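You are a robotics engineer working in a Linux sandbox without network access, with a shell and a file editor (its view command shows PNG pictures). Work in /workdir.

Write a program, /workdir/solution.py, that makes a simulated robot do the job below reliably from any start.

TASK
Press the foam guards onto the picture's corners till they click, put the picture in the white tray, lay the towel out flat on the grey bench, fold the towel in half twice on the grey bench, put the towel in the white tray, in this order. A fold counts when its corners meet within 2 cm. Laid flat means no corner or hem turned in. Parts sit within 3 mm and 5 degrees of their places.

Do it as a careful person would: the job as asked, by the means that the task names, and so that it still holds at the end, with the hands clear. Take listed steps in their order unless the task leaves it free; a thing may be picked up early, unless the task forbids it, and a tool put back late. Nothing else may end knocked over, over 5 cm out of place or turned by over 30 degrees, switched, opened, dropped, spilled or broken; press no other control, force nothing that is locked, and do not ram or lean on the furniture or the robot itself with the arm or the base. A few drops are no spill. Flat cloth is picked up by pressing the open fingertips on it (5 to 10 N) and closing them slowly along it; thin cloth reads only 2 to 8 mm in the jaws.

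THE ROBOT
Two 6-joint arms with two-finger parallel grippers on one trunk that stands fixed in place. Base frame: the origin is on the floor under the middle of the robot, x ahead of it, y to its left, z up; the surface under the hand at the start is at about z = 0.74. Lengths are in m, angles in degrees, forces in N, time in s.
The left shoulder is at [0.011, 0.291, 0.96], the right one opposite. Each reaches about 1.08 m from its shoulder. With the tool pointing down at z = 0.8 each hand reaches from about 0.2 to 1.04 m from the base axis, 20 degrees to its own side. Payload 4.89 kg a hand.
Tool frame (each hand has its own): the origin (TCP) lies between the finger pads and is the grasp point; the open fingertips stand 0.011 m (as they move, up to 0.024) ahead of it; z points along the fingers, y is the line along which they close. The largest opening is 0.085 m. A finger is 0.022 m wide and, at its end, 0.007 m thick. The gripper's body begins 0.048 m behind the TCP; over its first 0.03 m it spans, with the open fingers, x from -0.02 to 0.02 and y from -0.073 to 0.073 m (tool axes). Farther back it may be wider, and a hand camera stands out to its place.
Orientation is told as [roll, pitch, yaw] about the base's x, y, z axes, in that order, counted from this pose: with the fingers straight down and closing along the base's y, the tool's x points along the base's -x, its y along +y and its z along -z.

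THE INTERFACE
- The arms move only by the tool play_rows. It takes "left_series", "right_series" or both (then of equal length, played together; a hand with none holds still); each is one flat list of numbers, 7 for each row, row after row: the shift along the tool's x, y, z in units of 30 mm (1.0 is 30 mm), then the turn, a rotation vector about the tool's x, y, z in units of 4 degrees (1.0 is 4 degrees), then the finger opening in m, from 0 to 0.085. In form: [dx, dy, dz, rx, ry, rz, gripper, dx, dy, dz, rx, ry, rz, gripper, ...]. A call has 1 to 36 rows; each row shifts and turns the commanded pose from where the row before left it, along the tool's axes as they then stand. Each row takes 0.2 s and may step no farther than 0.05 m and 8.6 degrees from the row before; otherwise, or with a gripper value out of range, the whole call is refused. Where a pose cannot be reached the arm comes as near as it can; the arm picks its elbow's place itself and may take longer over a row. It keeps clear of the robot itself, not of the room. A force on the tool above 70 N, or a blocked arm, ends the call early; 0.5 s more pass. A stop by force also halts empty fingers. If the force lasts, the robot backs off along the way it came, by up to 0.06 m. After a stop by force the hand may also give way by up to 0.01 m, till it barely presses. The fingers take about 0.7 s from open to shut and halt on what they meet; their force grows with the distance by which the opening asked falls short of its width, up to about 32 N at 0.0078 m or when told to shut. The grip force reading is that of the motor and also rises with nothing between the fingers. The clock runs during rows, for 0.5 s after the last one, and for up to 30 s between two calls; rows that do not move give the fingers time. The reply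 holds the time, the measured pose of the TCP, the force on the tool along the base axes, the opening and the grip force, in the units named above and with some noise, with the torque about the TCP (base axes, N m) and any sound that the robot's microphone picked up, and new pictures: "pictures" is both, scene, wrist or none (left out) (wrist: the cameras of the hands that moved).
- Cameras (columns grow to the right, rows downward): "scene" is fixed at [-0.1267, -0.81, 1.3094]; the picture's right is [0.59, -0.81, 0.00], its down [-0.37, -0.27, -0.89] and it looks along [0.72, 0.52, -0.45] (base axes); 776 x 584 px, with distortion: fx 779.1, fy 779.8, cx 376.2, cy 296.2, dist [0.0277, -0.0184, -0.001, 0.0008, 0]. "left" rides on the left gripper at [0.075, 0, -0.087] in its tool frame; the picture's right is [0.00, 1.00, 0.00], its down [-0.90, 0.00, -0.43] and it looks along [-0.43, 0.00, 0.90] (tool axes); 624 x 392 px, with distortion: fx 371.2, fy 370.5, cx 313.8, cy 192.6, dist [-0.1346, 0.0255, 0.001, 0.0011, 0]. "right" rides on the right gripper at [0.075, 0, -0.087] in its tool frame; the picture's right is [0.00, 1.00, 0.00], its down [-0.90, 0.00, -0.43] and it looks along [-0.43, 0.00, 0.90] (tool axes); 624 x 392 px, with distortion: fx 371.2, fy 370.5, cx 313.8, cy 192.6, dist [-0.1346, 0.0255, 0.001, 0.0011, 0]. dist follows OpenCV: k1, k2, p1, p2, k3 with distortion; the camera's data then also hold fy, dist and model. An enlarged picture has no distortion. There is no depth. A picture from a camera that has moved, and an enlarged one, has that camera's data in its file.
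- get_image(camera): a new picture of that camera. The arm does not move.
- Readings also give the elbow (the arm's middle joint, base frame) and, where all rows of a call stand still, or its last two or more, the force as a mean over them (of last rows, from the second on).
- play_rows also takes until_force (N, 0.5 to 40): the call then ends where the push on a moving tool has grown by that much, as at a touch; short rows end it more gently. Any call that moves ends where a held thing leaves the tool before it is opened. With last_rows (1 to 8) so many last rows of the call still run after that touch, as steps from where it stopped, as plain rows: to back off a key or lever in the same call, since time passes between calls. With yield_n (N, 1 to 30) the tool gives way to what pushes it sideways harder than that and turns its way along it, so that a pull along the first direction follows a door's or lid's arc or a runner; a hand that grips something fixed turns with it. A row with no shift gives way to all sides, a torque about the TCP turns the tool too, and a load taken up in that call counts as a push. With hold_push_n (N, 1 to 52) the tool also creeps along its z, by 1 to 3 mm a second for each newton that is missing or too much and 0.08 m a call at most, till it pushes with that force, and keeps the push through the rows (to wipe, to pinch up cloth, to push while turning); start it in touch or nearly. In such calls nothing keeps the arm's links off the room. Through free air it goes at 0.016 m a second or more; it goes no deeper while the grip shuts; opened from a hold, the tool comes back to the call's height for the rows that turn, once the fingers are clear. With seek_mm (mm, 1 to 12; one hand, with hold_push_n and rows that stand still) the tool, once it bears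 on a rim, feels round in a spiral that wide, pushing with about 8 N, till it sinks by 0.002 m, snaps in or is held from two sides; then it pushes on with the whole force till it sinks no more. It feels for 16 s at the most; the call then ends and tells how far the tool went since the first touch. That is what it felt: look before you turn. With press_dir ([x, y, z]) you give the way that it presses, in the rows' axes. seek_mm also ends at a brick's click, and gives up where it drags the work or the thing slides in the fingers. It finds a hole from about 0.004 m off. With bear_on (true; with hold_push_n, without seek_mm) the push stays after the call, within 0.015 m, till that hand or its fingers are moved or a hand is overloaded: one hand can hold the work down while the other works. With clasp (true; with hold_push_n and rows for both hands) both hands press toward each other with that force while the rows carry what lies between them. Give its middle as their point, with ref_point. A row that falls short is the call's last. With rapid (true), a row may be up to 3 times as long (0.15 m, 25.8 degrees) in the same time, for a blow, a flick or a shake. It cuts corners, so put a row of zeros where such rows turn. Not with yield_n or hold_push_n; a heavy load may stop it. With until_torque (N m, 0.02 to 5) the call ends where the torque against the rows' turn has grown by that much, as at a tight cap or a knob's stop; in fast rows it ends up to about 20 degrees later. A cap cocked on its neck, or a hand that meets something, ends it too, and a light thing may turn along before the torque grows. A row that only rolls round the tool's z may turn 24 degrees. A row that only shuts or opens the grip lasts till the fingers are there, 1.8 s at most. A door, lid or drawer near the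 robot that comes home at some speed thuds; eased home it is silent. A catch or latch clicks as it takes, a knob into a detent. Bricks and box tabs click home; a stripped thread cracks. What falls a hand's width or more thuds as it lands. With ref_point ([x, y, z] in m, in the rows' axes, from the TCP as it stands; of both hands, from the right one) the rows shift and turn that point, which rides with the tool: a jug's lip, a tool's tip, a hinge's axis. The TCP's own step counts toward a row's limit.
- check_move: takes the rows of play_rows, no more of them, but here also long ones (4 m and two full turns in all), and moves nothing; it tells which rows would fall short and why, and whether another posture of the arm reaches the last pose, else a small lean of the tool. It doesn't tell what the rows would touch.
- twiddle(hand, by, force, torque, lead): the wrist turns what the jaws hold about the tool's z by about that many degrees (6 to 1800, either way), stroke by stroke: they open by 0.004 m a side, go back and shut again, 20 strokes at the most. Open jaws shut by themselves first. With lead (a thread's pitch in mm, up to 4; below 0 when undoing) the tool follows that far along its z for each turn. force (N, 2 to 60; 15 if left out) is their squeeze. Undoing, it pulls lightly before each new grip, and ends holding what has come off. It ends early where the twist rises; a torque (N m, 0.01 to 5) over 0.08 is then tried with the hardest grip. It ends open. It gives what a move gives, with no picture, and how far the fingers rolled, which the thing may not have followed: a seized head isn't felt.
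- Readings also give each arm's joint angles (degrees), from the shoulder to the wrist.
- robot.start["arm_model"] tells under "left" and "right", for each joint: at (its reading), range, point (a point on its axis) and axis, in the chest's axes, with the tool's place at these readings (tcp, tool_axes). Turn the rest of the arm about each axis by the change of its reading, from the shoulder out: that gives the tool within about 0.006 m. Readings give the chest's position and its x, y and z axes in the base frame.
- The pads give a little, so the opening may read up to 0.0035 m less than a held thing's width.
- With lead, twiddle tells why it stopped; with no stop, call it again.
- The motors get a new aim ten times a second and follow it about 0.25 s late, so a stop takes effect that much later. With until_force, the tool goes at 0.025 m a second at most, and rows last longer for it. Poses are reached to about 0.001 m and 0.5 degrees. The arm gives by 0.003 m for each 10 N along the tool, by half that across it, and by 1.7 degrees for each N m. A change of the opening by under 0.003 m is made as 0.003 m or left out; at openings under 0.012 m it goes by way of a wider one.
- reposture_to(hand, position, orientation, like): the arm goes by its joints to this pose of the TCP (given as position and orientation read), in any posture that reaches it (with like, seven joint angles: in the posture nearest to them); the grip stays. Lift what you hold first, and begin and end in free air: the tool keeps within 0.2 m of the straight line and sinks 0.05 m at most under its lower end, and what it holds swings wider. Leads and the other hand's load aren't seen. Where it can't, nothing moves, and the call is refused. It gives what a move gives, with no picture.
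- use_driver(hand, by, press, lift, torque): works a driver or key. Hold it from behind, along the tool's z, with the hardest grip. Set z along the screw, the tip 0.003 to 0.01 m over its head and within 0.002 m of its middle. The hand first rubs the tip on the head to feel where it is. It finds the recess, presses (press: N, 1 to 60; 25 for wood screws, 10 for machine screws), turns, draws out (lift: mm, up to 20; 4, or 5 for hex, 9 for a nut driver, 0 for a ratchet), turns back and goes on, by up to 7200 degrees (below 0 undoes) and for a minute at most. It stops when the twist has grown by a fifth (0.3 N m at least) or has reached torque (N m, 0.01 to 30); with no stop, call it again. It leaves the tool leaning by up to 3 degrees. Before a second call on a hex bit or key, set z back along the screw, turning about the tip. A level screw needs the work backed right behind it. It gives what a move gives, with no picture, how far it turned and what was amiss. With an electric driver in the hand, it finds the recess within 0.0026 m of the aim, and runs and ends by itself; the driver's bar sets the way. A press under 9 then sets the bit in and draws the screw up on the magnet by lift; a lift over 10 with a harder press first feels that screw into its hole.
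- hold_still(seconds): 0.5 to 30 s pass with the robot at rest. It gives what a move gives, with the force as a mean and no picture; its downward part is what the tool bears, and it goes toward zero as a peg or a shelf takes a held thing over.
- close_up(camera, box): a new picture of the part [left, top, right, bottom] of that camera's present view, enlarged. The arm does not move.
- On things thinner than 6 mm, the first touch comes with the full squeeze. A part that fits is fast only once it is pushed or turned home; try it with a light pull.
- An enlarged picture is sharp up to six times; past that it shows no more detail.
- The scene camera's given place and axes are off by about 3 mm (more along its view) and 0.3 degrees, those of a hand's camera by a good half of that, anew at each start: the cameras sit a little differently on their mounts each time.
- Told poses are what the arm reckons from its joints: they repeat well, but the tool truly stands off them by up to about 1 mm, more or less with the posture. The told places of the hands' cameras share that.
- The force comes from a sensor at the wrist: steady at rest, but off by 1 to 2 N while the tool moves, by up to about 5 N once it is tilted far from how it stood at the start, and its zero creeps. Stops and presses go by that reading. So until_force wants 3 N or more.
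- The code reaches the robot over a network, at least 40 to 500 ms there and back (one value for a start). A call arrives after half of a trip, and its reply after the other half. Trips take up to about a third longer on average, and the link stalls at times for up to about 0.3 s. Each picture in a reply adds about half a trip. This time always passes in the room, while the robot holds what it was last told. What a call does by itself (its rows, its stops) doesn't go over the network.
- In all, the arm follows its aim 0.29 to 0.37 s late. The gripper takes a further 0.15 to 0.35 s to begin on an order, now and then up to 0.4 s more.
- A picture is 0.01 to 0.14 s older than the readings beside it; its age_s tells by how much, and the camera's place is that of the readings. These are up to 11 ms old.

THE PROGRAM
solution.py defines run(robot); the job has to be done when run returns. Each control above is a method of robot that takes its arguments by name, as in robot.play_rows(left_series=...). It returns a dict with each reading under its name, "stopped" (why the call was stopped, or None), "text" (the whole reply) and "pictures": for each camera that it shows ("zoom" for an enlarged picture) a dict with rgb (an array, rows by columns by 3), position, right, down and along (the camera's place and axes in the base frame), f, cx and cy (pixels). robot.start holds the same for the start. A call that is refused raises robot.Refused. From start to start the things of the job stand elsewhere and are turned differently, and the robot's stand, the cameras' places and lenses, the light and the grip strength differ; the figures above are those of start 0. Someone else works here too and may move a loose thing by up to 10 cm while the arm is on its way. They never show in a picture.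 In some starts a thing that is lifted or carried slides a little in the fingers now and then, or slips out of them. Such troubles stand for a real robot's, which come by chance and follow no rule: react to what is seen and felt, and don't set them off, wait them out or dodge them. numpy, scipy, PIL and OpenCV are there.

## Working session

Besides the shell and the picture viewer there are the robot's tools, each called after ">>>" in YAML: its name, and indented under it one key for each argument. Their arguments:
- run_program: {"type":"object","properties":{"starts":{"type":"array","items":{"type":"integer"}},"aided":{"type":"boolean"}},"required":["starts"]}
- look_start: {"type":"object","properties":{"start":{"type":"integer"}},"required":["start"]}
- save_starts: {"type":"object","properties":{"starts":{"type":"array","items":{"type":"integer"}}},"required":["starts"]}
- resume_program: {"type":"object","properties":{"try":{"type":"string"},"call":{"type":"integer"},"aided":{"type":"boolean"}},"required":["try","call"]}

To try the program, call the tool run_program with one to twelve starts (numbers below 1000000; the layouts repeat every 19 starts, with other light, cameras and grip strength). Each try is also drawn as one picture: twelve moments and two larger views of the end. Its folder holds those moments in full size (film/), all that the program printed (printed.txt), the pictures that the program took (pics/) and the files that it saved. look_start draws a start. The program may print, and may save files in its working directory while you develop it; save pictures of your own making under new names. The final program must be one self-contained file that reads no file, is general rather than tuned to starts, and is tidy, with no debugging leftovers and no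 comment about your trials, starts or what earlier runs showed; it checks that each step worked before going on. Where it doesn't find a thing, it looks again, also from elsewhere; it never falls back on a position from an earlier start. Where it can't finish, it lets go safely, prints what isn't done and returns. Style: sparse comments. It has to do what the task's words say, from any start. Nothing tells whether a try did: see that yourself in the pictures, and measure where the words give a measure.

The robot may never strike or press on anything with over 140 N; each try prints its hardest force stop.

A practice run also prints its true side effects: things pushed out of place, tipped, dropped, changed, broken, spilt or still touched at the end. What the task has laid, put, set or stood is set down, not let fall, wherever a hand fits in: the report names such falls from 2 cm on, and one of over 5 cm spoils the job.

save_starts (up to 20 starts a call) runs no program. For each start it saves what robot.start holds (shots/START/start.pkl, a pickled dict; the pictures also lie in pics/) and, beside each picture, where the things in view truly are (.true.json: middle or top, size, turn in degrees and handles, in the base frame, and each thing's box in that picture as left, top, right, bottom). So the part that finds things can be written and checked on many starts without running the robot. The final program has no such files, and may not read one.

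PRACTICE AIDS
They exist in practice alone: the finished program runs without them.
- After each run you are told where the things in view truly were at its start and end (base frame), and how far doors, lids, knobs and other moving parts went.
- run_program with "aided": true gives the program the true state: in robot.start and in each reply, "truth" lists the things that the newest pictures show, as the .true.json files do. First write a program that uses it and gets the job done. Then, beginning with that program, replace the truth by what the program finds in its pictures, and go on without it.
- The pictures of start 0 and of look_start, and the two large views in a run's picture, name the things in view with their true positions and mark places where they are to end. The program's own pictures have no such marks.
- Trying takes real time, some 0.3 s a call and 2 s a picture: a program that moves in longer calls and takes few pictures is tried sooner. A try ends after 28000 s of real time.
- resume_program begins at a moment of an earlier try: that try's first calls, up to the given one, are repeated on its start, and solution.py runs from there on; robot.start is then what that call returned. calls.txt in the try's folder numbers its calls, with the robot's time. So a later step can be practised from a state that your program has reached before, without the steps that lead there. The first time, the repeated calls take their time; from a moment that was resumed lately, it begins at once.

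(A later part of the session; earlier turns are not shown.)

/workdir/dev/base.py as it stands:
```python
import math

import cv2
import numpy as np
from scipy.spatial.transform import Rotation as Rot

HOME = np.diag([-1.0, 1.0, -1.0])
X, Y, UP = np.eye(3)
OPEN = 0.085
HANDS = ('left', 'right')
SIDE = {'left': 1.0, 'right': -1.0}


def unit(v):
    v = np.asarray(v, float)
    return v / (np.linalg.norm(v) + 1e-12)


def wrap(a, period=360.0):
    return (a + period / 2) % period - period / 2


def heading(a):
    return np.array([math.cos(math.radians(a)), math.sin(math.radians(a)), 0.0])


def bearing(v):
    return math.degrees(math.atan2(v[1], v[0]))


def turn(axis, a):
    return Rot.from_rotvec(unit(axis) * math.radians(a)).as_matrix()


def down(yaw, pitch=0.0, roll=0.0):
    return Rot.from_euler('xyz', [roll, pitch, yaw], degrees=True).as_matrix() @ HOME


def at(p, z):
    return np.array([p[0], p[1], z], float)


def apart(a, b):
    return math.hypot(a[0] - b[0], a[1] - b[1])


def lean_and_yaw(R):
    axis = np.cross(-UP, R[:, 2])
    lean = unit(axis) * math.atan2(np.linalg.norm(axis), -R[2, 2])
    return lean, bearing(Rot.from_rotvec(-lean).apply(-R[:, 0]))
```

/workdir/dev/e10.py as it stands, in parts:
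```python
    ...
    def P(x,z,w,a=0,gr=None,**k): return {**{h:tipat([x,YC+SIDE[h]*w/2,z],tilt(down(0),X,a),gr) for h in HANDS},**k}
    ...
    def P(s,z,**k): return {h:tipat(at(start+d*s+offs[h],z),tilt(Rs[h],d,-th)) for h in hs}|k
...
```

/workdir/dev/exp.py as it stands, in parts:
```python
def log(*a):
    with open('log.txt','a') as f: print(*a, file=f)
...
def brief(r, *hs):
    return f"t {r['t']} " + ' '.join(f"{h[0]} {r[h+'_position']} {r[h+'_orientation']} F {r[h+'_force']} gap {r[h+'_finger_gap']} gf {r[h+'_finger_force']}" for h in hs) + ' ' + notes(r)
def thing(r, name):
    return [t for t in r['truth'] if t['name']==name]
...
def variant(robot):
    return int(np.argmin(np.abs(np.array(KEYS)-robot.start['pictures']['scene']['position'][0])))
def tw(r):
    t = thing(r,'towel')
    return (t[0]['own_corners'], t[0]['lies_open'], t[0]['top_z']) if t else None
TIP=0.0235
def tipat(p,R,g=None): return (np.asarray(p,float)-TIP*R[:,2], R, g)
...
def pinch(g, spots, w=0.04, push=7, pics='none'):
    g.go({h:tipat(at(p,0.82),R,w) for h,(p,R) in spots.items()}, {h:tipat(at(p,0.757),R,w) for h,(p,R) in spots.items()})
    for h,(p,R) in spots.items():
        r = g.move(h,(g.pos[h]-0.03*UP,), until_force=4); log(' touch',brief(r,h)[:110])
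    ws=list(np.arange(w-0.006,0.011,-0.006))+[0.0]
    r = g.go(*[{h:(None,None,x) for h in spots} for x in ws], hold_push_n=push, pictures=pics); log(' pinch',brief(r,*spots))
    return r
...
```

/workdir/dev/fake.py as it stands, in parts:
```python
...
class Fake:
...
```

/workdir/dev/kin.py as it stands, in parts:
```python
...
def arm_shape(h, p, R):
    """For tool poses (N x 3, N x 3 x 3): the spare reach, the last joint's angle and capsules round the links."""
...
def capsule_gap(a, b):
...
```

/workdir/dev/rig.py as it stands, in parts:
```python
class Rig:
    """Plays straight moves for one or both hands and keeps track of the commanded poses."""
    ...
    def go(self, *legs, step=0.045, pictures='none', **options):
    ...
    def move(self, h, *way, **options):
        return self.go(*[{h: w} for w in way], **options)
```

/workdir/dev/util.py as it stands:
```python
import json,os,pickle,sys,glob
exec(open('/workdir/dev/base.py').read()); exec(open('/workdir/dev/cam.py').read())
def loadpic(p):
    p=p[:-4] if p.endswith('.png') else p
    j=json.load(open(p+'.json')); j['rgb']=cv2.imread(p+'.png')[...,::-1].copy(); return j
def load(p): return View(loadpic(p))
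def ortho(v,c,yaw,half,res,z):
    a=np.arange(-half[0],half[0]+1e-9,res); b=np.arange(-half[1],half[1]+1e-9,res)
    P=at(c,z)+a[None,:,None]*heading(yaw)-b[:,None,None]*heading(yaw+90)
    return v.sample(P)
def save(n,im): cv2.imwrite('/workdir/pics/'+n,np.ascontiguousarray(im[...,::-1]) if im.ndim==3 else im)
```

```bash
cd /workdir; for s in 9 28 47 66 85 104 123 142 161 180 199 218; do grep -E '^V|FOLD|MOVED|held|scoop' runs/012_start$s/log.txt | sed -E 's/ t [0-9.]+ r \[[^]]*\] \[[^]]*\]//; s/Motion[^(]*//' | cut -c1-200 | grep -v 'held t' ; done
```

```text
V 0 (30, 60, 10, 0, [(45, 30, 1, 45), (45, 30, 0, 58)])
FOLD1 (0.51, 0.763) ERR [1. 7. 7.] [0. 8. 9.]
 held F [-2.0, -0.4, -0.1] gap 0.0084 gf 38.8  ('SPREAD 62', [[-6, 34, -10, -17], [-1, -21, 23, -3]])
FOLD2 (0.27, 0.776) SPREAD 62 [[-6, 34, -10, -17], [-1, -21, 23, -3]]
 scoop F [-6.0, -2.2, 6.2] gap 0.0101 gf 38.0 
 held F [-3.0, -0.9, 2.0] gap 0.0095 gf 35.8  ('SPREAD 46', [[7, -4, 7, -9], [9, -25, 20, -5]])
MOVED (45, 30, 1, 45) (0.26, 0.783) SPREAD 46 [[7, -5, 7, -8], [9, -25, 20, -6]]
 scoop F [-2.3, -1.2, 1.5] gap 0.0084 gf 34.2 
 held F [-2.3, -0.9, -0.8] gap 0.0081 gf 32.6  ('SPREAD 71', [[-33, -1, 35, -2], [4, -22, 24, -6]])
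MOVED (45, 30, 0, 58) (0.29, 0.778) SPREAD 71 [[-32, 0, 36, -2], [4, -22, 24, -6]]
V 1 (45, 60, 10, 0, [(45, 30, 0, 45), (58, 30, 0, 58)])
FOLD1 (0.51, 0.757) ERR [0. 9. 6.] [-4. 12.  7.]
 held F [0.2, -2.3, 0.8] gap 0.0084 gf 38.0  ('SPREAD 67', [[-12, 42, -12, -18], [-5, -18, 21, 1]])
FOLD2 (0.27, 0.771) SPREAD 67 [[-12, 42, -12, -18], [-5, -18, 22, 1]]
 scoop F [0.3, -2.5, 3.0] gap 0.01 gf 35.6 
 held F [0.7, -1.9, 0.4] gap 0.0096 gf 34.5  ('SPREAD 54', [[-8, 30, -4, -19], [-2, -19, 23, -3]])
MOVED (45, 30, 0, 45) (0.27, 0.77) SPREAD 54 [[-8, 30, -4, -19], [-2, -19, 23, -3]]
 scoop F [1.1, -3.2, 0.9] gap 0.0088 gf 39.7 
 held F [1.4, -2.7, 0.4] gap 0.0088 gf 39.9  ('SPREAD 43', [[-4, 16, 5, -18], [6, -20, 23, -8]])
MOVED (58, 30, 0, 58) (0.27, 0.771) SPREAD 44 [[-4, 16, 5, -18], [6, -20, 23, -8]]
V 2 (45, 45, 7, 0, [(58, 30, 1, 45), (58, 40, 1, 58)])
FOLD1 (0.49, 0.769) ERR [-3. 15.  1.] [-6. -2.  6.]
 held F [-0.5, 2.5, -2.3] gap 0.0075 gf 18.7  ('SPREAD 48', [[-6, 29, -13, -11], [-10, -7, 16, 1]])
FOLD2 (0.27, 0.775) SPREAD 48 [[-7, 29, -13, -11], [-10, -7, 16, 1]]
 scoop F [0.3, 3.1, -2.5] gap 0.0105 gf 25.1 
 held F [-0.5, 2.5, -1.8] gap 0.0099 gf 24.9  ('SPREAD 57', [[-4, 34, -6, -23], [-1, -9, 20, -9]])
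MOVED (58, 30, 1, 45) (0.27, 0.774) SPREAD 57 [[-4, 34, -6, -23], [-1, -9, 20, -9]]
 scoop F [-0.1, 2.9, -2.5] gap 0.0092 gf 23.8 
 held F [-0.2, 2.9, -3.5] gap 0.0092 gf 23.7  ('SPREAD 47', [[-12, 24, 5, -16], [0, -11, 26, -16]])
MOVED (58, 40, 1, 58) (0.26, 0.778) SPREAD 47 [[-12, 24, 5, -16], [0, -11, 26, -16]]
V 3 (58, 60, 10, 0, [(58, 30, 1, 58), (45, 40, 0, 45)])
FOLD1 (0.51, 0.759) ERR [ 3. 13.  3.] [-4. 14.  0.]
 held F [-0.8, 1.2, 2.2] gap 0.0077 gf 21.5  ('SPREAD 81', [[7, 26, -5, -29], [15, 17, 11, -42]])
FOLD2 (0.29, 0.776) SPREAD 80 [[7, 26, -4, -29], [14, 16, 10, -42]]
 scoop F [-0.1, 1.2, 3.4] gap 0.0105 gf 22.1 
 held F [-0.6, 1.2, 2.0] gap 0.0099 gf 21.4  ('SPREAD 70', [[-2, 4, 16, -18], [20, 6, 18, -43]])
MOVED (58, 30, 1, 58) (0.29, 0.773) SPREAD 70 [[-2, 4, 16, -18], [20, 6, 18, -43]]
 scoop F [-0.3, 0.4, 4.2] gap 0.0093 gf 23.2 
 held F [-0.3, 1.0, 1.7] gap 0.0093 gf 23.6  ('SPREAD 69', [[-5, -25, 32, -2], [16, 11, 16, -44]])
MOVED (45, 40, 0, 45) (0.3, 0.775) SPREAD 68 [[-5, -24, 32, -1], [16, 11, 16, -44]]
V 4 (58, 80, 12, 0, [(58, 40, 0, 58), (30, 30, 1, 45)])
FOLD1 (0.51, 0.756) ERR [ 2. 10.  6.] [-1.  8.  9.]
 held F [-1.7, 0.1, 3.5] gap 0.01 gf 25.5  ('SPREAD 43', [[-8, 27, -5, -13], [-1, -12, 16, -3]])
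FOLD2 (0.26, 0.773) SPREAD 43 [[-8, 27, -5, -14], [-1, -12, 16, -3]]
 scoop F [-0.4, 0.8, 5.2] gap 0.0084 gf 32.5 
 held F [-1.7, 0.3, 3.3] gap 0.0084 gf 31.7  ('SPREAD 61', [[-18, 25, 9, -17], [11, -32, 22, -2]])
MOVED (58, 40, 0, 58) (0.26, 0.781) SPREAD 60 [[-17, 25, 10, -16], [11, -32, 22, -2]]
 scoop F [-6.3, -0.6, 7.5] gap 0.0104 gf 33.2 
 held F [-1.2, 0.0, 2.5] gap 0.0096 gf 30.0  ('SPREAD 49', [[-19, 18, 17, -16], [12, -20, 20, -12]])
MOVED (30, 30, 1, 45) (0.27, 0.774) SPREAD 50 [[-19, 18, 17, -16], [13, -20, 19, -13]]
V 5 (58, 45, 7, 0, [(None, 22, 0, 0), (None, 22, 0, 30)])
FOLD1 (0.49, 0.765) ERR [2. 6. 7.] [-10.  57.   0.]
 held F [-0.4, -1.8, -2.1] gap 0.0075 gf 33.3  ('SPREAD 63', [[10, 22, 1, -33], [-6, -10, 35, -18]])
FOLD2 (0.3, 0.781) SPREAD 64 [[10, 22, 1, -34], [-6, -10, 35, -18]]
 held F [-0.8, -0.2, 0.2] gap 0.0091 gf 31.5  
MOVED (None, 22, 0, 0) (0.31, 0.772) SPREAD 67 [[15, 7, 14, -35], [-1, -19, 33, -13]]
 held F [-0.6, -1.1, -1.4] gap 0.0099 gf 35.0  ('SPREAD 83', [[23, -22, 34, -36], [14, -30, 30, -14]])
MOVED (None, 22, 0, 30) (0.29, 0.775) SPREAD 83 [[23, -22, 34, -36], [14, -30, 30, -14]]
V 6 (70, 60, 10, 0, [(45, 40, 1, 45), (None, 30, 0, 0)])
FOLD1 (0.51, 0.766) ERR [0. 8. 6.] [-2. 11.  7.]
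 held F [-2.0, 3.8, -1.6] gap 0.0085 gf 29.7  ('SPREAD 46', [[-10, 20, 5, -14], [-9, -14, 28, -6]])
FOLD2 (0.29, 0.77) SPREAD 45 [[-10, 20, 5, -14], [-8, -14, 28, -5]]
 scoop F [-4.6, 2.7, 3.1] gap 0.0133 gf 32.4 
 held F [-1.0, 2.7, -0.8] gap 0.0129 gf 31.5  ('SPREAD 86', [[-3, -26, 32, -2], [3, -32, 31, -3]])
MOVED (45, 40, 1, 45) (0.29, 0.773) SPREAD 86 [[-3, -26, 32, -2], [3, -32, 31, -3]]
 held F [-0.7, -0.2, 1.6] gap 0.0129 gf 29.2  
MOVED (None, 30, 0, 0) (0.28, 0.784) SPREAD 118 [[9, -52, 40, 4], [11, -43, 31, 1]]
V 7 (70, 45, 12, 0, [(58, 25, 1, 58), (45, 40, 1, 58)])
FOLD1 (0.52, 0.77) ERR [ 3. 15.  3.] [-2. 16.  0.]
 held F [0.7, 1.3, -0.4] gap 0.0069 gf 28.1  ('SPREAD 54', [[-4, 3, 13, -11], [-16, -3, 33, -14]])
FOLD2 (0.29, 0.781) SPREAD 54 [[-4, 3, 14, -11], [-16, -3, 33, -14]]
 scoop F [-0.6, 2.5, 0.9] gap 0.0099 gf 27.0 
 held F [0.0, 1.8, -0.6] gap 0.0099 gf 26.5  ('SPREAD 53', [[-25, 26, 14, -16], [0, -14, 27, -15]])
MOVED (58, 25, 1, 58) (0.27, 0.779) SPREAD 53 [[-24, 27, 14, -15], [1, -13, 28, -15]]
 scoop F [-6.6, 2.1, 4.6] gap 0.0116 gf 31.2 
 held F [-0.4, 1.9, -0.3] gap 0.0109 gf 28.8  ('SPREAD 104', [[-4, -51, 48, 9], [3, -10, 23, -16]])
MOVED (45, 40, 1, 58) (0.3, 0.777) SPREAD 103 [[-4, -51, 47, 9], [3, -10, 23, -17]]
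V 8 (80, 60, 10, 0, [(None, 30, 0, 20), (58, 40, 0, 45)])
FOLD1 (0.49, 0.764) ERR [0. 8. 6.] [-8. 58.  0.]
 held F [-6.0, -1.1, -7.3] gap 0.0075 gf 30.5  ('SPREAD 71', [[4, 37, -5, -34], [-1, -5, 16, -11]])
FOLD2 (0.29, 0.769) SPREAD 71 [[3, 36, -5, -35], [-1, -6, 16, -10]]
 held F [-1.6, 0.9, -1.4] gap 0.0125 gf 33.4  ('SPREAD 69', [[2, 31, 3, -36], [-1, -20, 26, -4]])
MOVED (None, 30, 0, 20) (0.3, 0.769) SPREAD 67 [[1, 31, 2, -34], [-2, -20, 26, -4]]
 scoop F [-3.9, 0.2, -2.9] gap 0.0073 gf 35.0 
 held F [-4.1, -0.3, -2.9] gap 0.0073 gf 34.3  ('SPREAD 60', [[2, 26, 5, -34], [9, -15, 22, -17]])
MOVED (58, 40, 0, 45) (0.28, 0.771) SPREAD 60 [[2, 26, 5, -34], [9, -15, 22, -17]]
V 9 (45, 60, 10, 1, [(45, 40, 1, 45), (58, 30, 1, 58)])
FOLD1 (0.52, 0.756) ERR [-6.  5.  6.] [-5.  6.  1.]
FOLD2 (0.28, 0.776) SPREAD 37 [[24, -5, -11, -7], [5, -1, -7, 3]]
 scoop F [-7.2, -1.6, 8.4] gap 0.016 gf 19.0 
 held F [-3.7, -2.3, 2.3] gap 0.0124 gf 26.5  ('SPREAD 34', [[18, -7, -16, 4], [1, 6, -4, -4]])
MOVED (45, 40, 1, 45) (0.24, 0.79) SPREAD 35 [[18, -8, -17, 6], [1, 8, -3, -5]]
 scoop F [-5.9, -2.6, 3.4] gap 0.0144 gf 28.5 
 held F [-4.2, -2.3, 2.3] gap 0.0136 gf 26.2  ('SPREAD 33', [[-4, 16, 3, -15], [-13, 11, 1, 0]])
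MOVED (58, 30, 1, 58) (0.24, 0.79) SPREAD 33 [[-4, 16, 3, -15], [-12, 11, 2, 1]]
V 10 (58, 60, 10, 1, [(58, 40, 1, 58), (58, 30, 0, 45)])
FOLD1 (0.5, 0.757) ERR [-11. -11.   5.] [-8. -4.  7.]
FOLD2 (0.28, 0.773) SPREAD 37 [[26, -7, -11, -9], [2, -8, -2, 8]]
 scoop F [-0.6, 0.0, 4.8] gap 0.012 gf 25.4 
 held F [0.4, 0.1, 0.6] gap 0.0115 gf 24.2  ('SPREAD 66', [[45, -12, -17, -18], [10, 1, -1, -11]])
MOVED (58, 40, 1, 58) (0.22, 0.791) SPREAD 66 [[46, -14, -17, -17], [10, 4, -1, -11]]
 scoop F [0.8, -0.6, 1.1] gap 0.0125 gf 23.4 
 held F [-0.1, -0.4, -0.5] gap 0.012 gf 22.0  ('SPREAD 50', [[28, -3, -10, -15], [23, -13, -9, -1]])
MOVED (58, 30, 0, 45) (0.24, 0.781) SPREAD 50 [[28, -3, -10, -14], [22, -12, -10, -2]]
V 11 (70, 60, 10, 1, [(58, 30, 1, 45), (45, 30, 0, 45)])
FOLD1 (0.52, 0.758) ERR [14. -3.  9.] [ 14. -18.   4.]
FOLD2 (0.28, 0.772) SPREAD 26 [[11, 8, -15, -3], [-5, 3, -2, 3]]
 scoop F [-2.2, 1.2, 3.5] gap 0.0076 gf 22.4 
 held F [-0.9, 0.8, 6.5] gap 0.0072 gf 22.0  ('SPREAD 63', [[11, 8, -24, 6], [-5, 29, -26, 1]])
MOVED (58, 30, 1, 45) (0.19, 0.802) SPREAD 67 [[9, 9, -23, 4], [-4, 31, -28, 1]]
 scoop F [0.6, 1.2, 1.2] gap 0.0036 gf 26.8 
 held F [0.9, 0.6, 0.4] gap 0.0032 gf 26.9  ('SPREAD 91', [[26, -31, -22, 28], [-43, 17, 34, -10]])
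MOVED (45, 30, 0, 45) (0.2, 0.817) SPREAD 93 [[22, -19, -26, 24], [-49, 35, 29, -15]]
```

```bash
cd /workdir; sed -n 14,82p dev/e9.py | cut -c1-330; for s in 9 28 47 66 85 104 123 142 161 180 199 218; do grep -E '^V|FOLD|MOVED' runs/011_start$s/log.txt | cut -c1-210 ; done
```

```text
    w=g.pos['left'][1]-g.pos['right'][1]-0.003
    r=g.go(P(0.92,1.17,w,45,step=0.03),dict(P(0.92,1.17,w,45),rows=4),P(0.47,0.79,w,0,step=0.025),P(0.41,0.752,w,0,step=0.02),P(0.41,0.752,w,0,0.04,rows=3),P(0.40,0.85,w,0,0.04))
def look(g,c,z=1.0):
    r=g.go({'left':(np.array([0.45,0.25,1.0]),None,0.085),'right':(at(c,z),down(0,20),0.085)},pictures='wrist'); return np.array(tw(r)[0]),tw(r)
def lay(g,hs,Rs,offs,start,d,L,extra,zend=0.754,tag=''):
    # offs: each hand's offset from the middle; the hands swing round on an arc
    mid=np.mean([g.pos[h] for h in hs],0); top=0.74+L+0.02; legs=[{h:(at(g.pos[h],top+TIP),) for h in hs}|{'step':0.03}]
    a=wrap(bearing(offs[hs[0]])-bearing(g.pos[hs[0]]-mid)) if len(hs)>1 else 0
    for t in (0.2,0.4,0.6,0.8,1.0):
        T=turn(UP,a*(t-1)); legs.append({h:(at(mid+(start-mid)*t+T@offs[h],top+TIP),T@Rs[h]) for h in hs}|{'step':0.03})
    def P(s,z,**k): return {h:tipat(at(start+d*s+offs[h],z),Rs[h]) for h in hs}|k
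    g.go(*legs,P(0,top,rows=3))
    r=g.go(P(0.03,top-0.05,step=0.02),P(0.03+extra/2,top-0.05,step=0.02),P(L-0.02+extra,0.78,step=0.02),P(L+0.03+extra,zend,step=0.015)); log(' held'+tag,brief(r,*hs))
    g.go({h:(None,None,0.04) for h in hs}|{'rows':3},{h:(g.pos[h]+0.03*UP+0.01*d,) for h in hs}|{'step':0.015},{h:(at(g.pos[h],0.9),) for h in hs})
def spread(C): return 'SPREAD %.0f'%(1000*max(np.linalg.norm(a-b) for a in C for b in C)),((C-C.mean(0))*1000).round().astype(int).tolist()
def run(robot):
    g = Rig(robot); v=variant(robot); kind,w,push,par,carry=V[v]; log('V',v,V[v]); w/=1000
    B=thing(robot.start,'picture')[0]; p=np.array(B['centre'])-0.056*heading(B['yaw']+90); R=down(wrap(B['yaw'],180))
    g.move('left',(at(p,0.85),R,0.034),(at(p,0.80),)); r=g.move('left',(at(p,0.775),),until_force=4); log('glass',brief(r,'left'))
    g.move('left',(g.pos['left']+0.002*UP,),(None,None,0.0)); log(brief(g.last,'left'))
    g.go({'left':(g.pos['left']+0.12*Y-0.001*UP,)},step=0.025); log(brief(g.last,'left'))
    g.go({'left':(g.pos['left']+0.12*Y,)},step=0.025); log(brief(g.last,'left'))
    r=g.move('left',(None,None,0.034),(at(g.pos['left'],0.95),),pictures='wrist'); log('BOARD',[(t['centre'],t['yaw']) for t in thing(r,'picture board')+thing(r,'picture')])
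    if thing(r,'picture board')[0]['centre'][1]<0.22: return
    flat2(g,robot)
    C,t=look(g,[0.6,YC],1.1); log('FLAT',t)
    ex=[0,0.04,0.08][v%3]
    if kind!='S':
        ml,mr=(C[1]+C[2])/2,(C[0]+C[3])/2; e=unit(at(ml-mr,0)); R=down(bearing(e)-180)
        pinch(g,{'left':(ml-e*0.015,R),'right':(mr+e*0.015,R)})
        sep=apart(g.pos['left'],g.pos['right'])-0.002
        lay(g,HANDS,{h:down(0) for h in HANDS},{'left':-X*sep/2,'right':X*sep/2},np.array([0.60,YC+0.12+ex*0.7,0]),-Y,0.21,ex)
        C,t=look(g,[0.6,YC]); log('FOLD1',ex,t[1:], 'ERR',((C[1]-C[2])*1000).round(),((C[0]-C[3])*1000).round())
        A=(C[1]+C[2])/2; B=(C[0]+C[3])/2; m=(A+B)/2; u=unit(at(B-A,0)); e=np.cross(UP,u); y=bearing(e)
        if kind=='M':
            Rs={'left':down(y-180),'right':down(y)}
            pinch(g,{'left':(m-e*0.022,Rs['left']),'right':(m-e*0.178,Rs['right'])},w,push)
            sep=apart(g.pos['left'],g.pos['right'])-0.002
            lay(g,HANDS,{'left':down(-90),'right':down(90)},{h:SIDE[h]*Y*sep/2 for h in HANDS},np.array([0.68+par,YC,0]),-X,0.15,par,0.762)
        else:
            a0,a1=par
            if kind=='C':
                R0={h:down(y+90) for h in HANDS}; ins=0.010; b=w/2+0.002
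                g.go({'left':(np.array([0.6,0.1,0.95]),down(-150)),'right':(np.array([0.7,-0.2,0.95]),down(150))})
            else: R0={'left':down(y-180),'right':down(y)}; ins=0.0; b=0.016
            S={'left':B-u*ins-e*b,'right':B-u*ins-e*(0.205-b)}
            pinch(g,{h:(S[h],tilt(R0[h],u,a0)) for h in HANDS},w,push)
            l=apart(A,B)/2-ins; inward=0.004
            def P(s,z,a,gr=None,**k): return {h:tipat(at(S[h]-u*(l+s)-SIDE[h]*e*inward,0.746+z),tilt(R0[h],u,a),gr) for h in HANDS}|k
            end=l-0.022
            r=g.go(P(-l+0.03,0.035,a0),P(-0.03,0.09,a0*0.6+a1*0.4),P(0.03,0.085,a0*0.3+a1*0.7),P(end-0.025,0.04,a1),P(end,0.016+(0.006 if kind=='A' and a1 else 0),a1,step=0.012),step=0.02,pictures='scene'); log(' held',brief(r,*HANDS),tw(r))
            g.go({h:(None,None,0.035) for h in HANDS}|{'rows':3},{h:(g.pos[h]-0.04*g.rot[h][:,2]-0.01*u,) for h in HANDS}|{'step':0.015},{h:(at(g.pos[h],0.9),R0[h]) for h in HANDS})
    else:
        ml,mr=(C[2]+C[3])/2,(C[0]+C[1])/2; e=unit(at(mr-ml,0)); R=down(bearing(e))
        g.go({'left':(at(ml,0.92),R)})
        pinch(g,{'left':(ml+e*0.015,R),'right':(mr-e*0.015,R)})
        sep=apart(g.pos['left'],g.pos['right'])-0.002
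        lay(g,HANDS,{h:down(0) for h in HANDS},{'left':-X*sep/2,'right':X*sep/2},np.array([0.59,YC+0.06+ex*0.5,0]),-Y,0.15,ex)
        C,t=look(g,[0.6,YC],1.1); log('FOLD1',ex,t[1:], 'ERR',((C[1]-C[0])*1000).round(),((C[2]-C[3])*1000).round())
        A=(C[2]+C[3])/2; B=(C[0]+C[1])/2; u=unit(at(B-A,0)); e=np.cross(UP,u)
        pinch(g,{'right':((A+B)/2-e*0.07,down(bearing(e)))},w,push)
        lay(g,['right'],{'right':down(90)},{'right':0*X},np.array([0.75+par,YC,0]),-X,0.21,par,0.762)
    C,t=look(g,[0.58,YC],0.98); log('FOLD2',t[1:],*spread(C))
    c=C.mean(0); La,Lb=(0.145,0.205) if kind!='S' else (0.205,0.145)
    f=X if kind in 'CA' else -X
    n={'F2':f,'S':-f,'H':Y,'F1':-Y}[carry]; mid=c+f*La/2-Y*Lb/2; L=La if carry in('F2','S') else Lb
    pinch(g,{'right':(mid+n*(L/2-0.022),down(wrap(bearing(n)+90-15,180)+15))},0.055,8)
    lay(g,['right'],{'right':g.rot['right']},{'right':0*X},np.array([0.6,YC,0])-n*(L/2+0.04),n,L-0.015,0.0,0.764)
    C,t=look(g,[0.58,YC],0.98); log('MOVED',t[1:],*spread(C))
V 0 ('M', 60, 12, 0.0, 'F2')
FOLD1 0 (0.51, 0.772) ERR [ 3. 17.  6.] [4. 7. 3.]
FOLD2 (0.28, 0.779) SPREAD 41 [[8, 6, 3], [-28, 8, -1], [8, -12, -1], [11, -2, 0]]
MOVED (0.25, 0.78) SPREAD 83 [[25, 31, 0], [-37, -24, 0], [-20, -26, -1], [31, 19, 0]]
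V 1 ('M', 60, 12, 0.05, 'H')
FOLD1 0.04 (0.5, 0.775) ERR [ 1. 18.  5.] [1. 9. 2.]
FOLD2 (0.27, 0.782) SPREAD 37 [[14, 2, 3], [-22, 9, -2], [-1, -7, -2], [10, -3, 0]]
MOVED (0.3, 0.781) SPREAD 154 [[40, 16, 4], [-107, -28, -2], [29, 1, -1], [37, 12, 0]]
V 2 ('M', 60, 12, 0.1, 'F1')
FOLD1 0.08 (0.5, 0.77) ERR [ 5. 17.  5.] [5. 9. 2.]
FOLD2 (0.28, 0.776) SPREAD 41 [[8, 5, 2], [-26, 10, -2], [7, -10, -2], [12, -6, 2]]
MOVED (0.3, 0.782) SPREAD 107 [[25, 3, 1], [-72, 25, -1], [19, -18, -1], [29, -11, 3]]
V 3 ('M', 80, 14, 0.1, 'F2')
FOLD1 0 (0.51, 0.772) ERR [3. 9. 7.] [3. 7. 3.]
FOLD2 (0.27, 0.779) SPREAD 39 [[11, 7, 4], [-27, 1, -2], [6, -8, -2], [10, 0, 1]]
MOVED (0.25, 0.778) SPREAD 115 [[41, 26, 0], [-59, -30, 0], [-6, -22, -1], [24, 28, 0]]
V 4 ('M', 60, 8, 0.15, 'S')
FOLD1 0.04 (0.51, 0.764) ERR [ 2. 16.  5.] [3. 9. 2.]
FOLD2 (0.26, 0.775) SPREAD 35 [[11, 4, 3], [-23, 8, -2], [4, -7, -2], [9, -5, 2]]
MOVED (0.27, 0.78) SPREAD 46 [[16, 4, 1], [-30, 9, -1], [1, -8, -1], [12, -5, 0]]
V 5 ('C', 40, 7, (0, 60), 'F2')
FOLD1 0.08 (0.52, 0.758) ERR [-23. -16.   1.] [-24.   6.   4.]
FOLD2 (0.33, 0.785) SPREAD 254 [[-52, 21, 11], [-72, 11, -3], [-48, 26, -4], [173, -58, -5]]
MOVED (0.18, 0.81) SPREAD 78 [[-5, 3, -1], [-33, 0, -6], [-2, 5, -9], [41, -9, 17]]
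V 6 ('C', 50, 10, (-12, 60), 'H')
FOLD1 0 (0.51, 0.77) ERR [ 4. 12.  6.] [4. 7. 3.]
FOLD2 (0.31, 0.794) SPREAD 255 [[-54, 32, 9], [-50, 41, 0], [-55, 29, -6], [160, -104, -4]]
MOVED (0.25, 0.787) SPREAD 193 [[-49, 33, 4], [-49, 38, -1], [-33, -41, -2], [132, -29, -1]]
V 7 ('C', 50, 10, (0, 45), 'F1')
FOLD1 0.04 (0.5, 0.774) ERR [ 2. 14.  6.] [2. 9. 2.]
FOLD2 (0.3, 0.792) SPREAD 254 [[-68, 32, -1], [-38, 43, 4], [-42, 29, -1], [146, -105, -1]]
MOVED (0.21, 0.798) SPREAD 137 [[-30, -20, -1], [13, -37, -1], [4, -39, 2], [13, 98, -1]]
V 8 ('A', 50, 10, (0, 0), 'F2')
FOLD1 0.08 (0.5, 0.772) ERR [ 3. 14.  6.] [3. 7. 3.]
FOLD2 (0.27, 0.777) SPREAD 29 [[-16, -3, 7], [5, 14, -4], [-2, -1, -10], [11, -11, 8]]
MOVED (0.24, 0.796) SPREAD 84 [[-42, 13, -1], [18, -12, -9], [38, -11, -8], [-14, 9, 19]]
V 9 ('A', 50, 10, (0, 35), 'H')
FOLD1 0 (0.52, 0.764) ERR [ 4. 13.  7.] [5. 7. 3.]
FOLD2 (0.28, 0.781) SPREAD 33 [[-20, -2, 2], [8, 12, -2], [1, -1, -9], [11, -8, 10]]
MOVED (0.27, 0.772) SPREAD 37 [[-20, -6, 5], [7, 11, -8], [-1, -5, -9], [15, 2, 14]]
V 10 ('S', 60, 10, 0.08, 'F2')
FOLD1 0.04 (0.51, 0.768) ERR [ 1. 11.  5.] [-2. 10.  5.]
FOLD2 (0.27, 0.773) SPREAD 45 [[9, -12, 0], [14, -1, 5], [-23, 19, -3], [-1, -6, -3]]
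MOVED (0.27, 0.775) SPREAD 36 [[8, -9, 2], [11, 4, 5], [-18, 15, -3], [-2, -10, -2]]
V 11 ('S', 80, 12, 0.08, 'F2')
FOLD1 0.08 (0.52, 0.76) ERR [-1. 12.  5.] [-5. 11.  5.]
FOLD2 (0.27, 0.775) SPREAD 52 [[11, -15, 1], [13, -2, 5], [-25, 22, -3], [0, -6, -3]]
MOVED (0.25, 0.773) SPREAD 18 [[1, -8, 3], [4, -1, 9], [1, 3, -9], [-6, 6, -2]]
```

```bash
cd /workdir; cat dev/kcheck.py; cat > /tmp/k.py <<'E'
exec(open('/workdir/dev/util.py').read()); exec(open('/workdir/dev/kin.py').read())
def tilt(R,d,a): return turn(np.cross(d,UP),a)@R
def st(P):
    L={};o=[]
    for h,(p,R) in P.items():
        sp,roll,L[h]=arm_shape(h,(np.array(p)-0.0235*R[:,2])[None],R[None]); o+=[round(sp[0],2),round(roll[0]),round(min(capsule_gap(a,b)[0] for a in L[h][:2] for b in L[h][4:]),2)]
    return o,round(min(capsule_gap(a,b)[0] for a in L['left'] for b in L['right']),3)
for near in ('left','right'):
  far='right' if near=='left' else 'left'
  for x0 in (0.42,0.6):
    for y in (-0.25,-0.08,0.09,0.2):
      for yf in (0,180):
        print(near,x0,y,yf,st({near:([x0,y,0.76],down(0)),far:([x0+0.175,y,0.76],down(yf))}))
E
python3 /tmp/k.py
```

```text
exec(open('/workdir/dev/util.py').read()); exec(open('/workdir/dev/kin.py').read()); exec(open('/workdir/dev/exp.py').read())
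def chk(poses):
    L={};s=''
    for h,(p,R,*_) in poses.items():
        sp,roll,l=arm_shape(h,p[None],R[None]); L[h]=l
        own=min(capsule_gap(a,b)[0] for a in l[:2] for b in l[4:])
        low=min(min(a[0][0,2],a[1][0,2])-a[2] for a in l[3:9])
        s+=f'{h[0]} sp {sp[0]:.3f} roll {roll[0]:4.0f} own {own:.3f} low {low-0.74:.3f} | '
    if len(L)==2: s+='gap %.3f'%min(capsule_gap(a,b)[0] for a in L['left'] for b in L['right'])
    return s
if __name__=='__main__':
  X=np.array([1.,0,0])
  for yc in (-0.08,):
    for name,yaw,pts in (('d=-x',180,[(0.80,-30),(0.80,0),(0.75,-30),(0.5,60),(0.45,60),(0.5,45)]),('d=+x',0,[(0.45,30),(0.45,45),(0.75,-45),(0.75,-60),(0.70,-60)])):
        for x,a in pts:
            print(name,x,a,chk({h:tipat([x,yc+SIDE[h]*0.085,0.76],tilt(down(yaw),X,a)) for h in HANDS}))
    for x,z,a in ((0.87,1.17,45),(0.92,1.17,45),(0.8,1.17,30),(0.7,1.17,0),(0.4,0.75,0),(0.35,0.75,0),(0.3,0.75,0)):
        print('flat',x,z,a,chk({h:tipat([x,yc+SIDE[h]*0.11,z],tilt(down(0),X,a)) for h in HANDS}))
    for y in (0.1,-0.05,-0.2):
      for near in HANDS:
        print('fold1',y,near,chk({h:tipat([0.62+(-0.135 if h==near else 0.135),y,0.76],down(0)) for h in HANDS}))
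left 0.42 -0.25 0 ([np.float64(0.17), 52, np.float64(0.29), np.float64(0.37), -4, np.float64(0.26)], np.float64(-0.021))
left 0.42 -0.25 180 ([np.float64(0.17), 52, np.float64(0.29), np.float64(0.37), 176, np.float64(0.26)], np.float64(-0.021))
left 0.42 -0.08 0 ([np.float64(0.31), 42, np.float64(0.28), np.float64(0.29), -20, np.float64(0.28)], np.float64(-0.008))
left 0.42 -0.08 180 ([np.float64(0.31), 42, np.float64(0.28), np.float64(0.29), 160, np.float64(0.28)], np.float64(-0.008))
left 0.42 0.09 0 ([np.float64(0.44), 27, np.float64(0.21), np.float64(0.19), -33, np.float64(0.29)], np.float64(0.013))
left 0.42 0.09 180 ([np.float64(0.44), 27, np.float64(0.21), np.float64(0.19), 147, np.float64(0.29)], np.float64(0.013))
left 0.42 0.2 0 ([np.float64(0.51), 13, np.float64(0.17), np.float64(0.11), -40, np.float64(0.29)], np.float64(0.026))
left 0.42 0.2 180 ([np.float64(0.51), 13, np.float64(0.17), np.float64(0.11), 140, np.float64(0.29)], np.float64(0.026))
left 0.6 -0.25 0 ([np.float64(0.06), 42, np.float64(0.29), np.float64(0.19), -3, np.float64(0.29)], np.float64(-0.022))
left 0.6 -0.25 180 ([np.float64(0.06), 42, np.float64(0.29), np.float64(0.19), 177, np.float64(0.29)], np.float64(-0.022))
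left 0.6 -0.08 0 ([np.float64(0.19), 32, np.float64(0.29), np.float64(0.13), -16, np.float64(0.29)], np.float64(-0.015))
left 0.6 -0.08 180 ([np.float64(0.19), 32, np.float64(0.29), np.float64(0.13), 164, np.float64(0.29)], np.float64(-0.015))
left 0.6 0.09 0 ([np.float64(0.29), 19, np.float64(0.28), np.float64(0.05), -27, np.float64(0.29)], np.float64(0.002))
left 0.6 0.09 180 ([np.float64(0.29), 19, np.float64(0.28), np.float64(0.05), 153, np.float64(0.29)], np.float64(0.002))
left 0.6 0.2 0 ([np.float64(0.34), 9, np.float64(0.27), np.float64(-0.02), -33, np.float64(0.31)], np.float64(0.013))
left 0.6 0.2 180 ([np.float64(0.34), 9, np.float64(0.27), np.float64(-0.02), 147, np.float64(0.31)], np.float64(0.013))
right 0.42 -0.25 0 ([np.float64(0.53), -6, np.float64(0.15), np.float64(0.07), 42, np.float64(0.29)], np.float64(0.031))
right 0.42 -0.25 180 ([np.float64(0.53), -6, np.float64(0.15), np.float64(0.07), -138, np.float64(0.29)], np.float64(0.031))
right 0.42 -0.08 0 ([np.float64(0.43), -28, np.float64(0.22), np.float64(0.19), 33, np.float64(0.29)], np.float64(0.011))
right 0.42 -0.08 180 ([np.float64(0.43), -28, np.float64(0.22), np.float64(0.19), -147, np.float64(0.29)], np.float64(0.011))
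right 0.42 0.09 0 ([np.float64(0.3), -42, np.float64(0.28), np.float64(0.3), 19, np.float64(0.28)], np.float64(-0.01))
right 0.42 0.09 180 ([np.float64(0.3), -42, np.float64(0.28), np.float64(0.3), -161, np.float64(0.28)], np.float64(-0.01))
right 0.42 0.2 0 ([np.float64(0.21), -49, np.float64(0.29), np.float64(0.35), 9, np.float64(0.26)], np.float64(-0.019))
right 0.42 0.2 180 ([np.float64(0.21), -49, np.float64(0.29), np.float64(0.35), -171, np.float64(0.26)], np.float64(-0.019))
right 0.6 -0.25 0 ([np.float64(0.36), -4, np.float64(0.26), np.float64(-0.06), 35, np.float64(0.34)], np.float64(0.018))
right 0.6 -0.25 180 ([np.float64(0.36), -4, np.float64(0.26), np.float64(-0.06), -145, np.float64(0.34)], np.float64(0.018))
right 0.6 -0.08 0 ([np.float64(0.29), -20, np.float64(0.28), np.float64(0.05), 26, np.float64(0.29)], np.float64(0.001))
right 0.6 -0.08 180 ([np.float64(0.29), -20, np.float64(0.28), np.float64(0.05), -154, np.float64(0.29)], np.float64(0.001))
right 0.6 0.09 0 ([np.float64(0.18), -33, np.float64(0.29), np.float64(0.14), 15, np.float64(0.29)], np.float64(-0.015))
right 0.6 0.09 180 ([np.float64(0.18), -33, np.float64(0.29), np.float64(0.14), -165, np.float64(0.29)], np.float64(-0.015))
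right 0.6 0.2 0 ([np.float64(0.1), -40, np.float64(0.29), np.float64(0.18), 7, np.float64(0.29)], np.float64(-0.022))
right 0.6 0.2 180 ([np.float64(0.1), -40, np.float64(0.29), np.float64(0.18), -173, np.float64(0.29)], np.float64(-0.022))
```

```bash
cd /workdir; cat > dev/lab.py <<'E'
YC=-0.08
def tipw(w): return 0.011+0.05715*(math.sqrt(1-((w/2-0.0049)/0.05715)**2)-0.753)
def flat2(g,robot):
    C = np.array(thing(robot.start,'towel')[0]['own_corners']); m = np.array(thing(robot.start,'towel')[0]['centre'])
    e = unit(at(C[2]-C[3],0)); n = np.cross(e, UP)
    if n@(m-C[2])<0: n=-n
    R = down(wrap(bearing(e)-90,180))
    pinch(g,{'left':(C[2]-e*0.022+n*0.010,R),'right':(C[3]+e*0.022+n*0.010,R)})
    def P(x,z,w,a=0,gr=None,**k): return {**{h:tipat([x,YC+SIDE[h]*w/2,z],tilt(down(0),X,a),gr) for h in HANDS},**k}
    g.go({h:(at(g.pos[h],0.95),) for h in HANDS}, P(0.6,1.17,0.18))
    r=g.go(P(0.6,1.17,0.27), until_force=3); log('taut',brief(r,*HANDS))
    w=g.pos['left'][1]-g.pos['right'][1]-0.003
    r=g.go(P(0.92,1.17,w,45,step=0.03),dict(P(0.92,1.17,w,45),rows=4),P(0.47,0.79,w,0,step=0.025),P(0.41,0.752,w,0,step=0.02),P(0.41,0.752,w,0,0.04,rows=3),P(0.40,0.85,w,0,0.04))
def prelude(g,robot):
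    B=thing(robot.start,'picture')[0]; p=np.array(B['centre'])-0.056*heading(B['yaw']+90); R=down(wrap(B['yaw'],180))
    g.move('left',(at(p,0.85),R,0.034),(at(p,0.80),)); r=g.move('left',(at(p,0.775),),until_force=4)
    g.move('left',(g.pos['left']+0.002*UP,),(None,None,0.0))
    g.go({'left':(g.pos['left']+0.24*Y-0.001*UP,)},step=0.025)
    g.move('left',(None,None,0.034),(at(g.pos['left'],0.95),))
    flat2(g,robot)
def corners(r): return np.array(tw(r)[0])
def mm(v): return (np.asarray(v)[...,:2]*1000).round().astype(int).tolist()
def spread(C): return 'SPREAD %.0f'%(1000*max(apart(a,b) for a in C for b in C)),mm(C-C.mean(0))
def tip(g,h): return g.pos[h]+TIP*g.rot[h][:,2]
def edge_pinch(g,spots,dep,w,push,tl,still,top,via=0.82):
    dep/=1000; w/=1000; Rs={h:tilt(R,-n,tl) for h,(p,n,R) in spots.items()}; t=math.radians(tl)
    c={h:n*math.cos(t)-UP*math.sin(t) for h,(p,n,R) in spots.items()}
    def P(z): return {h:(at(p-n*dep,z)+c[h]*w/2-tipw(w)*Rs[h][:,2],Rs[h],w) for h,(p,n,R) in spots.items()}
    g.go(P(via),P(top+0.002)|{'step':0.03})
    ws=list(np.arange(w-0.004,0.0115,-0.004)); p0=dict(g.pos); legs=[{h:() for h in spots}|{'rows':5}]
    for x,x0 in zip(ws+[0.0,0.0],[w]+ws+[0.006]): legs.append({h:(p0[h]-c[h]*(w-x0)/2*still,None,x) for h in spots})
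    r=g.go(*legs,hold_push_n=push); log(' pinch',[(r[h+'_finger_gap'],r[h+'_force'][2],mm(tip(g,h)),round(tip(g,h)[2],4)) for h in spots],r['stopped'])
def carry_over(g,goal,d,H,zend,rt=0,opening=0.03):
    s={h:tip(g,h) for h in goal}; R0=dict(g.rot)
    def P(t,z,**k): return {h:tipat(at(s[h]+(goal[h]-s[h])*t,z),tilt(R0[h],d,-rt*t)) for h in goal}|k
    z0=0.748; L=apart(*[(s[h],goal[h]) for h in goal][0])
    r=g.go(P(0.03/L,z0+0.04),P(0.38,z0+H),P(0.62,z0+H*0.95),P(1-0.025/L,zend+0.03),P(1,zend,step=0.012),step=0.022)
    log(' held',[(r[h+'_finger_gap'],r[h+'_force'][2],mm(tip(g,h))) for h in goal],r['stopped'])
    g.go({h:(g.pos[h]+0.006*d,None,opening) for h in goal}|{'rows':3},{h:(g.pos[h]+0.035*UP+0.012*d,) for h in goal}|{'step':0.012},{h:(at(g.pos[h]+0.012*d,0.9),None,OPEN) for h in goal},pictures='wrist')
    return g.last
E
cat > dev/e11.py <<'E'
P1,P2,P3=(22,32,7,0,1),(20,40,7,0,0),(30,40,7,0,1)
Q1,Q2,Q3,Q4=(28,38,10,0,1),(28,38,10,8,1),(25,50,10,0,0),(35,45,10,8,1)
H1,H2,H3,H4=(35,45,10,15,1),(49,55,8,0,0),(40,50,10,8,1),(30,40,7,20,1)
V=[(0,P1,Q1,0,H1,H2),(0,P2,Q3,0,H2,H3),(0,P3,Q2,25,H3,H4),(14,P1,Q1,0,H4,H1),(14,P2,Q2,0,H1,H3),(14,P3,Q3,0,H2,H4),
   (14,P1,Q4,0,H3,H1),(14,P3,Q1,25,H4,H2),(20,P1,Q2,25,H1,H4),(20,P2,Q4,25,H2,H1),(20,P3,Q1,0,H3,H2),(20,P1,Q3,25,H4,H3)]
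def run(robot):
    g = Rig(robot); v=variant(robot); shear,P,Q,rt,*Hs=V[v]; log('V',v,V[v]); shear/=1000
    prelude(g,robot)
    r=g.go({'left':(np.array([0.62,YC+0.14,1.0]),down(-90),OPEN),'right':(np.array([0.62,YC-0.14,1.0]),down(90),OPEN)},pictures='wrist'); C=corners(r); log('FLAT',mm(C),tw(r)[1:])
    e=unit(at(C[1]-C[0],0)); n=np.cross(e,UP); f=unit(at(C[2]-C[3],0)); d=np.cross(UP,f); y=bearing(n); b=0.018
    edge_pinch(g,{'left':(C[1]-e*b,n,down(y-90)),'right':(C[0]+e*b,n,down(y+90))},*P,0.746)
    over=P[0]/1000-0.003
    r=carry_over(g,{'left':C[2]-f*(b+shear)-d*over,'right':C[3]+f*(b-shear)-d*over},d,0.125,0.755)
    D=corners(r); log('FOLD1',tw(r)[1:],'ERR',mm(D[1]-D[2]),mm(D[0]-D[3]),'STILL',mm(D[2:]-C[2:])); C=D
    u=unit(at(C[2]-C[3],0)); e=np.cross(u,UP); y=bearing(e); Rs={'left':tilt(down(y),e,9),'right':tilt(down(y),-e,9)}
    g.go({'left':(np.array([0.42,0.12,0.92]),Rs['left']),'right':(np.array([0.62,-0.18,0.92]),Rs['right'])})
    A=C[2]+u*max(0,(C[1]-C[2])@u); b={'left':0.018+max(0,(C[1]-C[2])@e),'right':0.178}; dep=Q[0]+shear*500
    edge_pinch(g,{h:(A+e*b[h],u,Rs[h]) for h in HANDS},dep,Q[1]+shear*500,*Q[2:],0.754,0.84)
    r=carry_over(g,{h:C[3]+e*b[h]+u*(dep/1000-0.008) for h in HANDS},-u,0.09,0.764,rt)
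    D=corners(r); log('FOLD2',tw(r)[1:],*spread(D),'REL3',mm(D-D[3]),'STILL',mm(D[[0,3]]-C[[0,3]])); C=D
    g.move('left',(np.array([0.45,0.25,1.0]),down(0)))
    for H in Hs:
        h='right'; p=at([C[:,0].min(),C[:,1].mean()+0.045],0); g.move(h,(at(p,0.93),down(90)),pictures='wrist')
        edge_pinch(g,{h:(p,-X,down(90))},*H,0.766); s=tip(g,h); R=g.rot[h]
        def T(x,z): return tipat(at(s+X*x,z),R)
        g.move(h,T(0.015,0.79),T(0.14,0.93),T(0.17,1.0),step=0.025)
        g.move(h,(g.pos[h]-0.15*Y,),(g.pos[h],),step=0.03); r=g.go({h:(),'rows':3},pictures='scene'); log(' hang',r['right_finger_gap'],tw(r))
        g.move(h,T(0.21,0.95),T(0.17,0.90),T(0.03,0.79),T(0.0,0.764),step=0.02)
        r=g.move(h,(g.pos[h]-0.01*X,None,0.04),(),(),(g.pos[h]-0.02*X+0.04*UP,),(at(g.pos[h]+0.05*X,0.96),down(90),OPEN),step=0.03,pictures='wrist')
        D=corners(r); log('MOVED',H,tw(r)[1:],*spread(D),'CHANGE',mm((D-D.mean(0))-(C-C.mean(0)))); C=D
E
cat dev/base.py dev/cam.py dev/kin.py dev/rig.py dev/exp.py dev/lab.py dev/e11.py > solution.py
cat > /tmp/t.py <<'E'
exec(open('/workdir/dev/fake.py').read())
z=0.743
flat=[[0.82,-0.23,z],[0.82,0.07,z],[0.40,0.07,z],[0.40,-0.23,z]]
f1=[[0.40,-0.24,z],[0.40,0.06,z],[0.40,0.07,z],[0.40,-0.23,z]]; f2=[[0.40,-0.23,z]]*4
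for v in range(12):
    S.variant=lambda r:v; print(v)
    q=[flat,f1,f2,f2,f2]; S.corners=lambda r:np.array(q.pop(0)); S.tw=lambda r:(0,0,0)
    f=Fake(9,[]); S.run(f); print('  t',round(f.t))
E
python3 /tmp/t.py
```

```text
0
  t 103
1
  t 105
2
  t 104
3
  t 104
4
  t 105
5
  t 105
6
  t 105
7
  t 104
8
  t 104
9
  t 105
10
  t 105
11
  t 105
```

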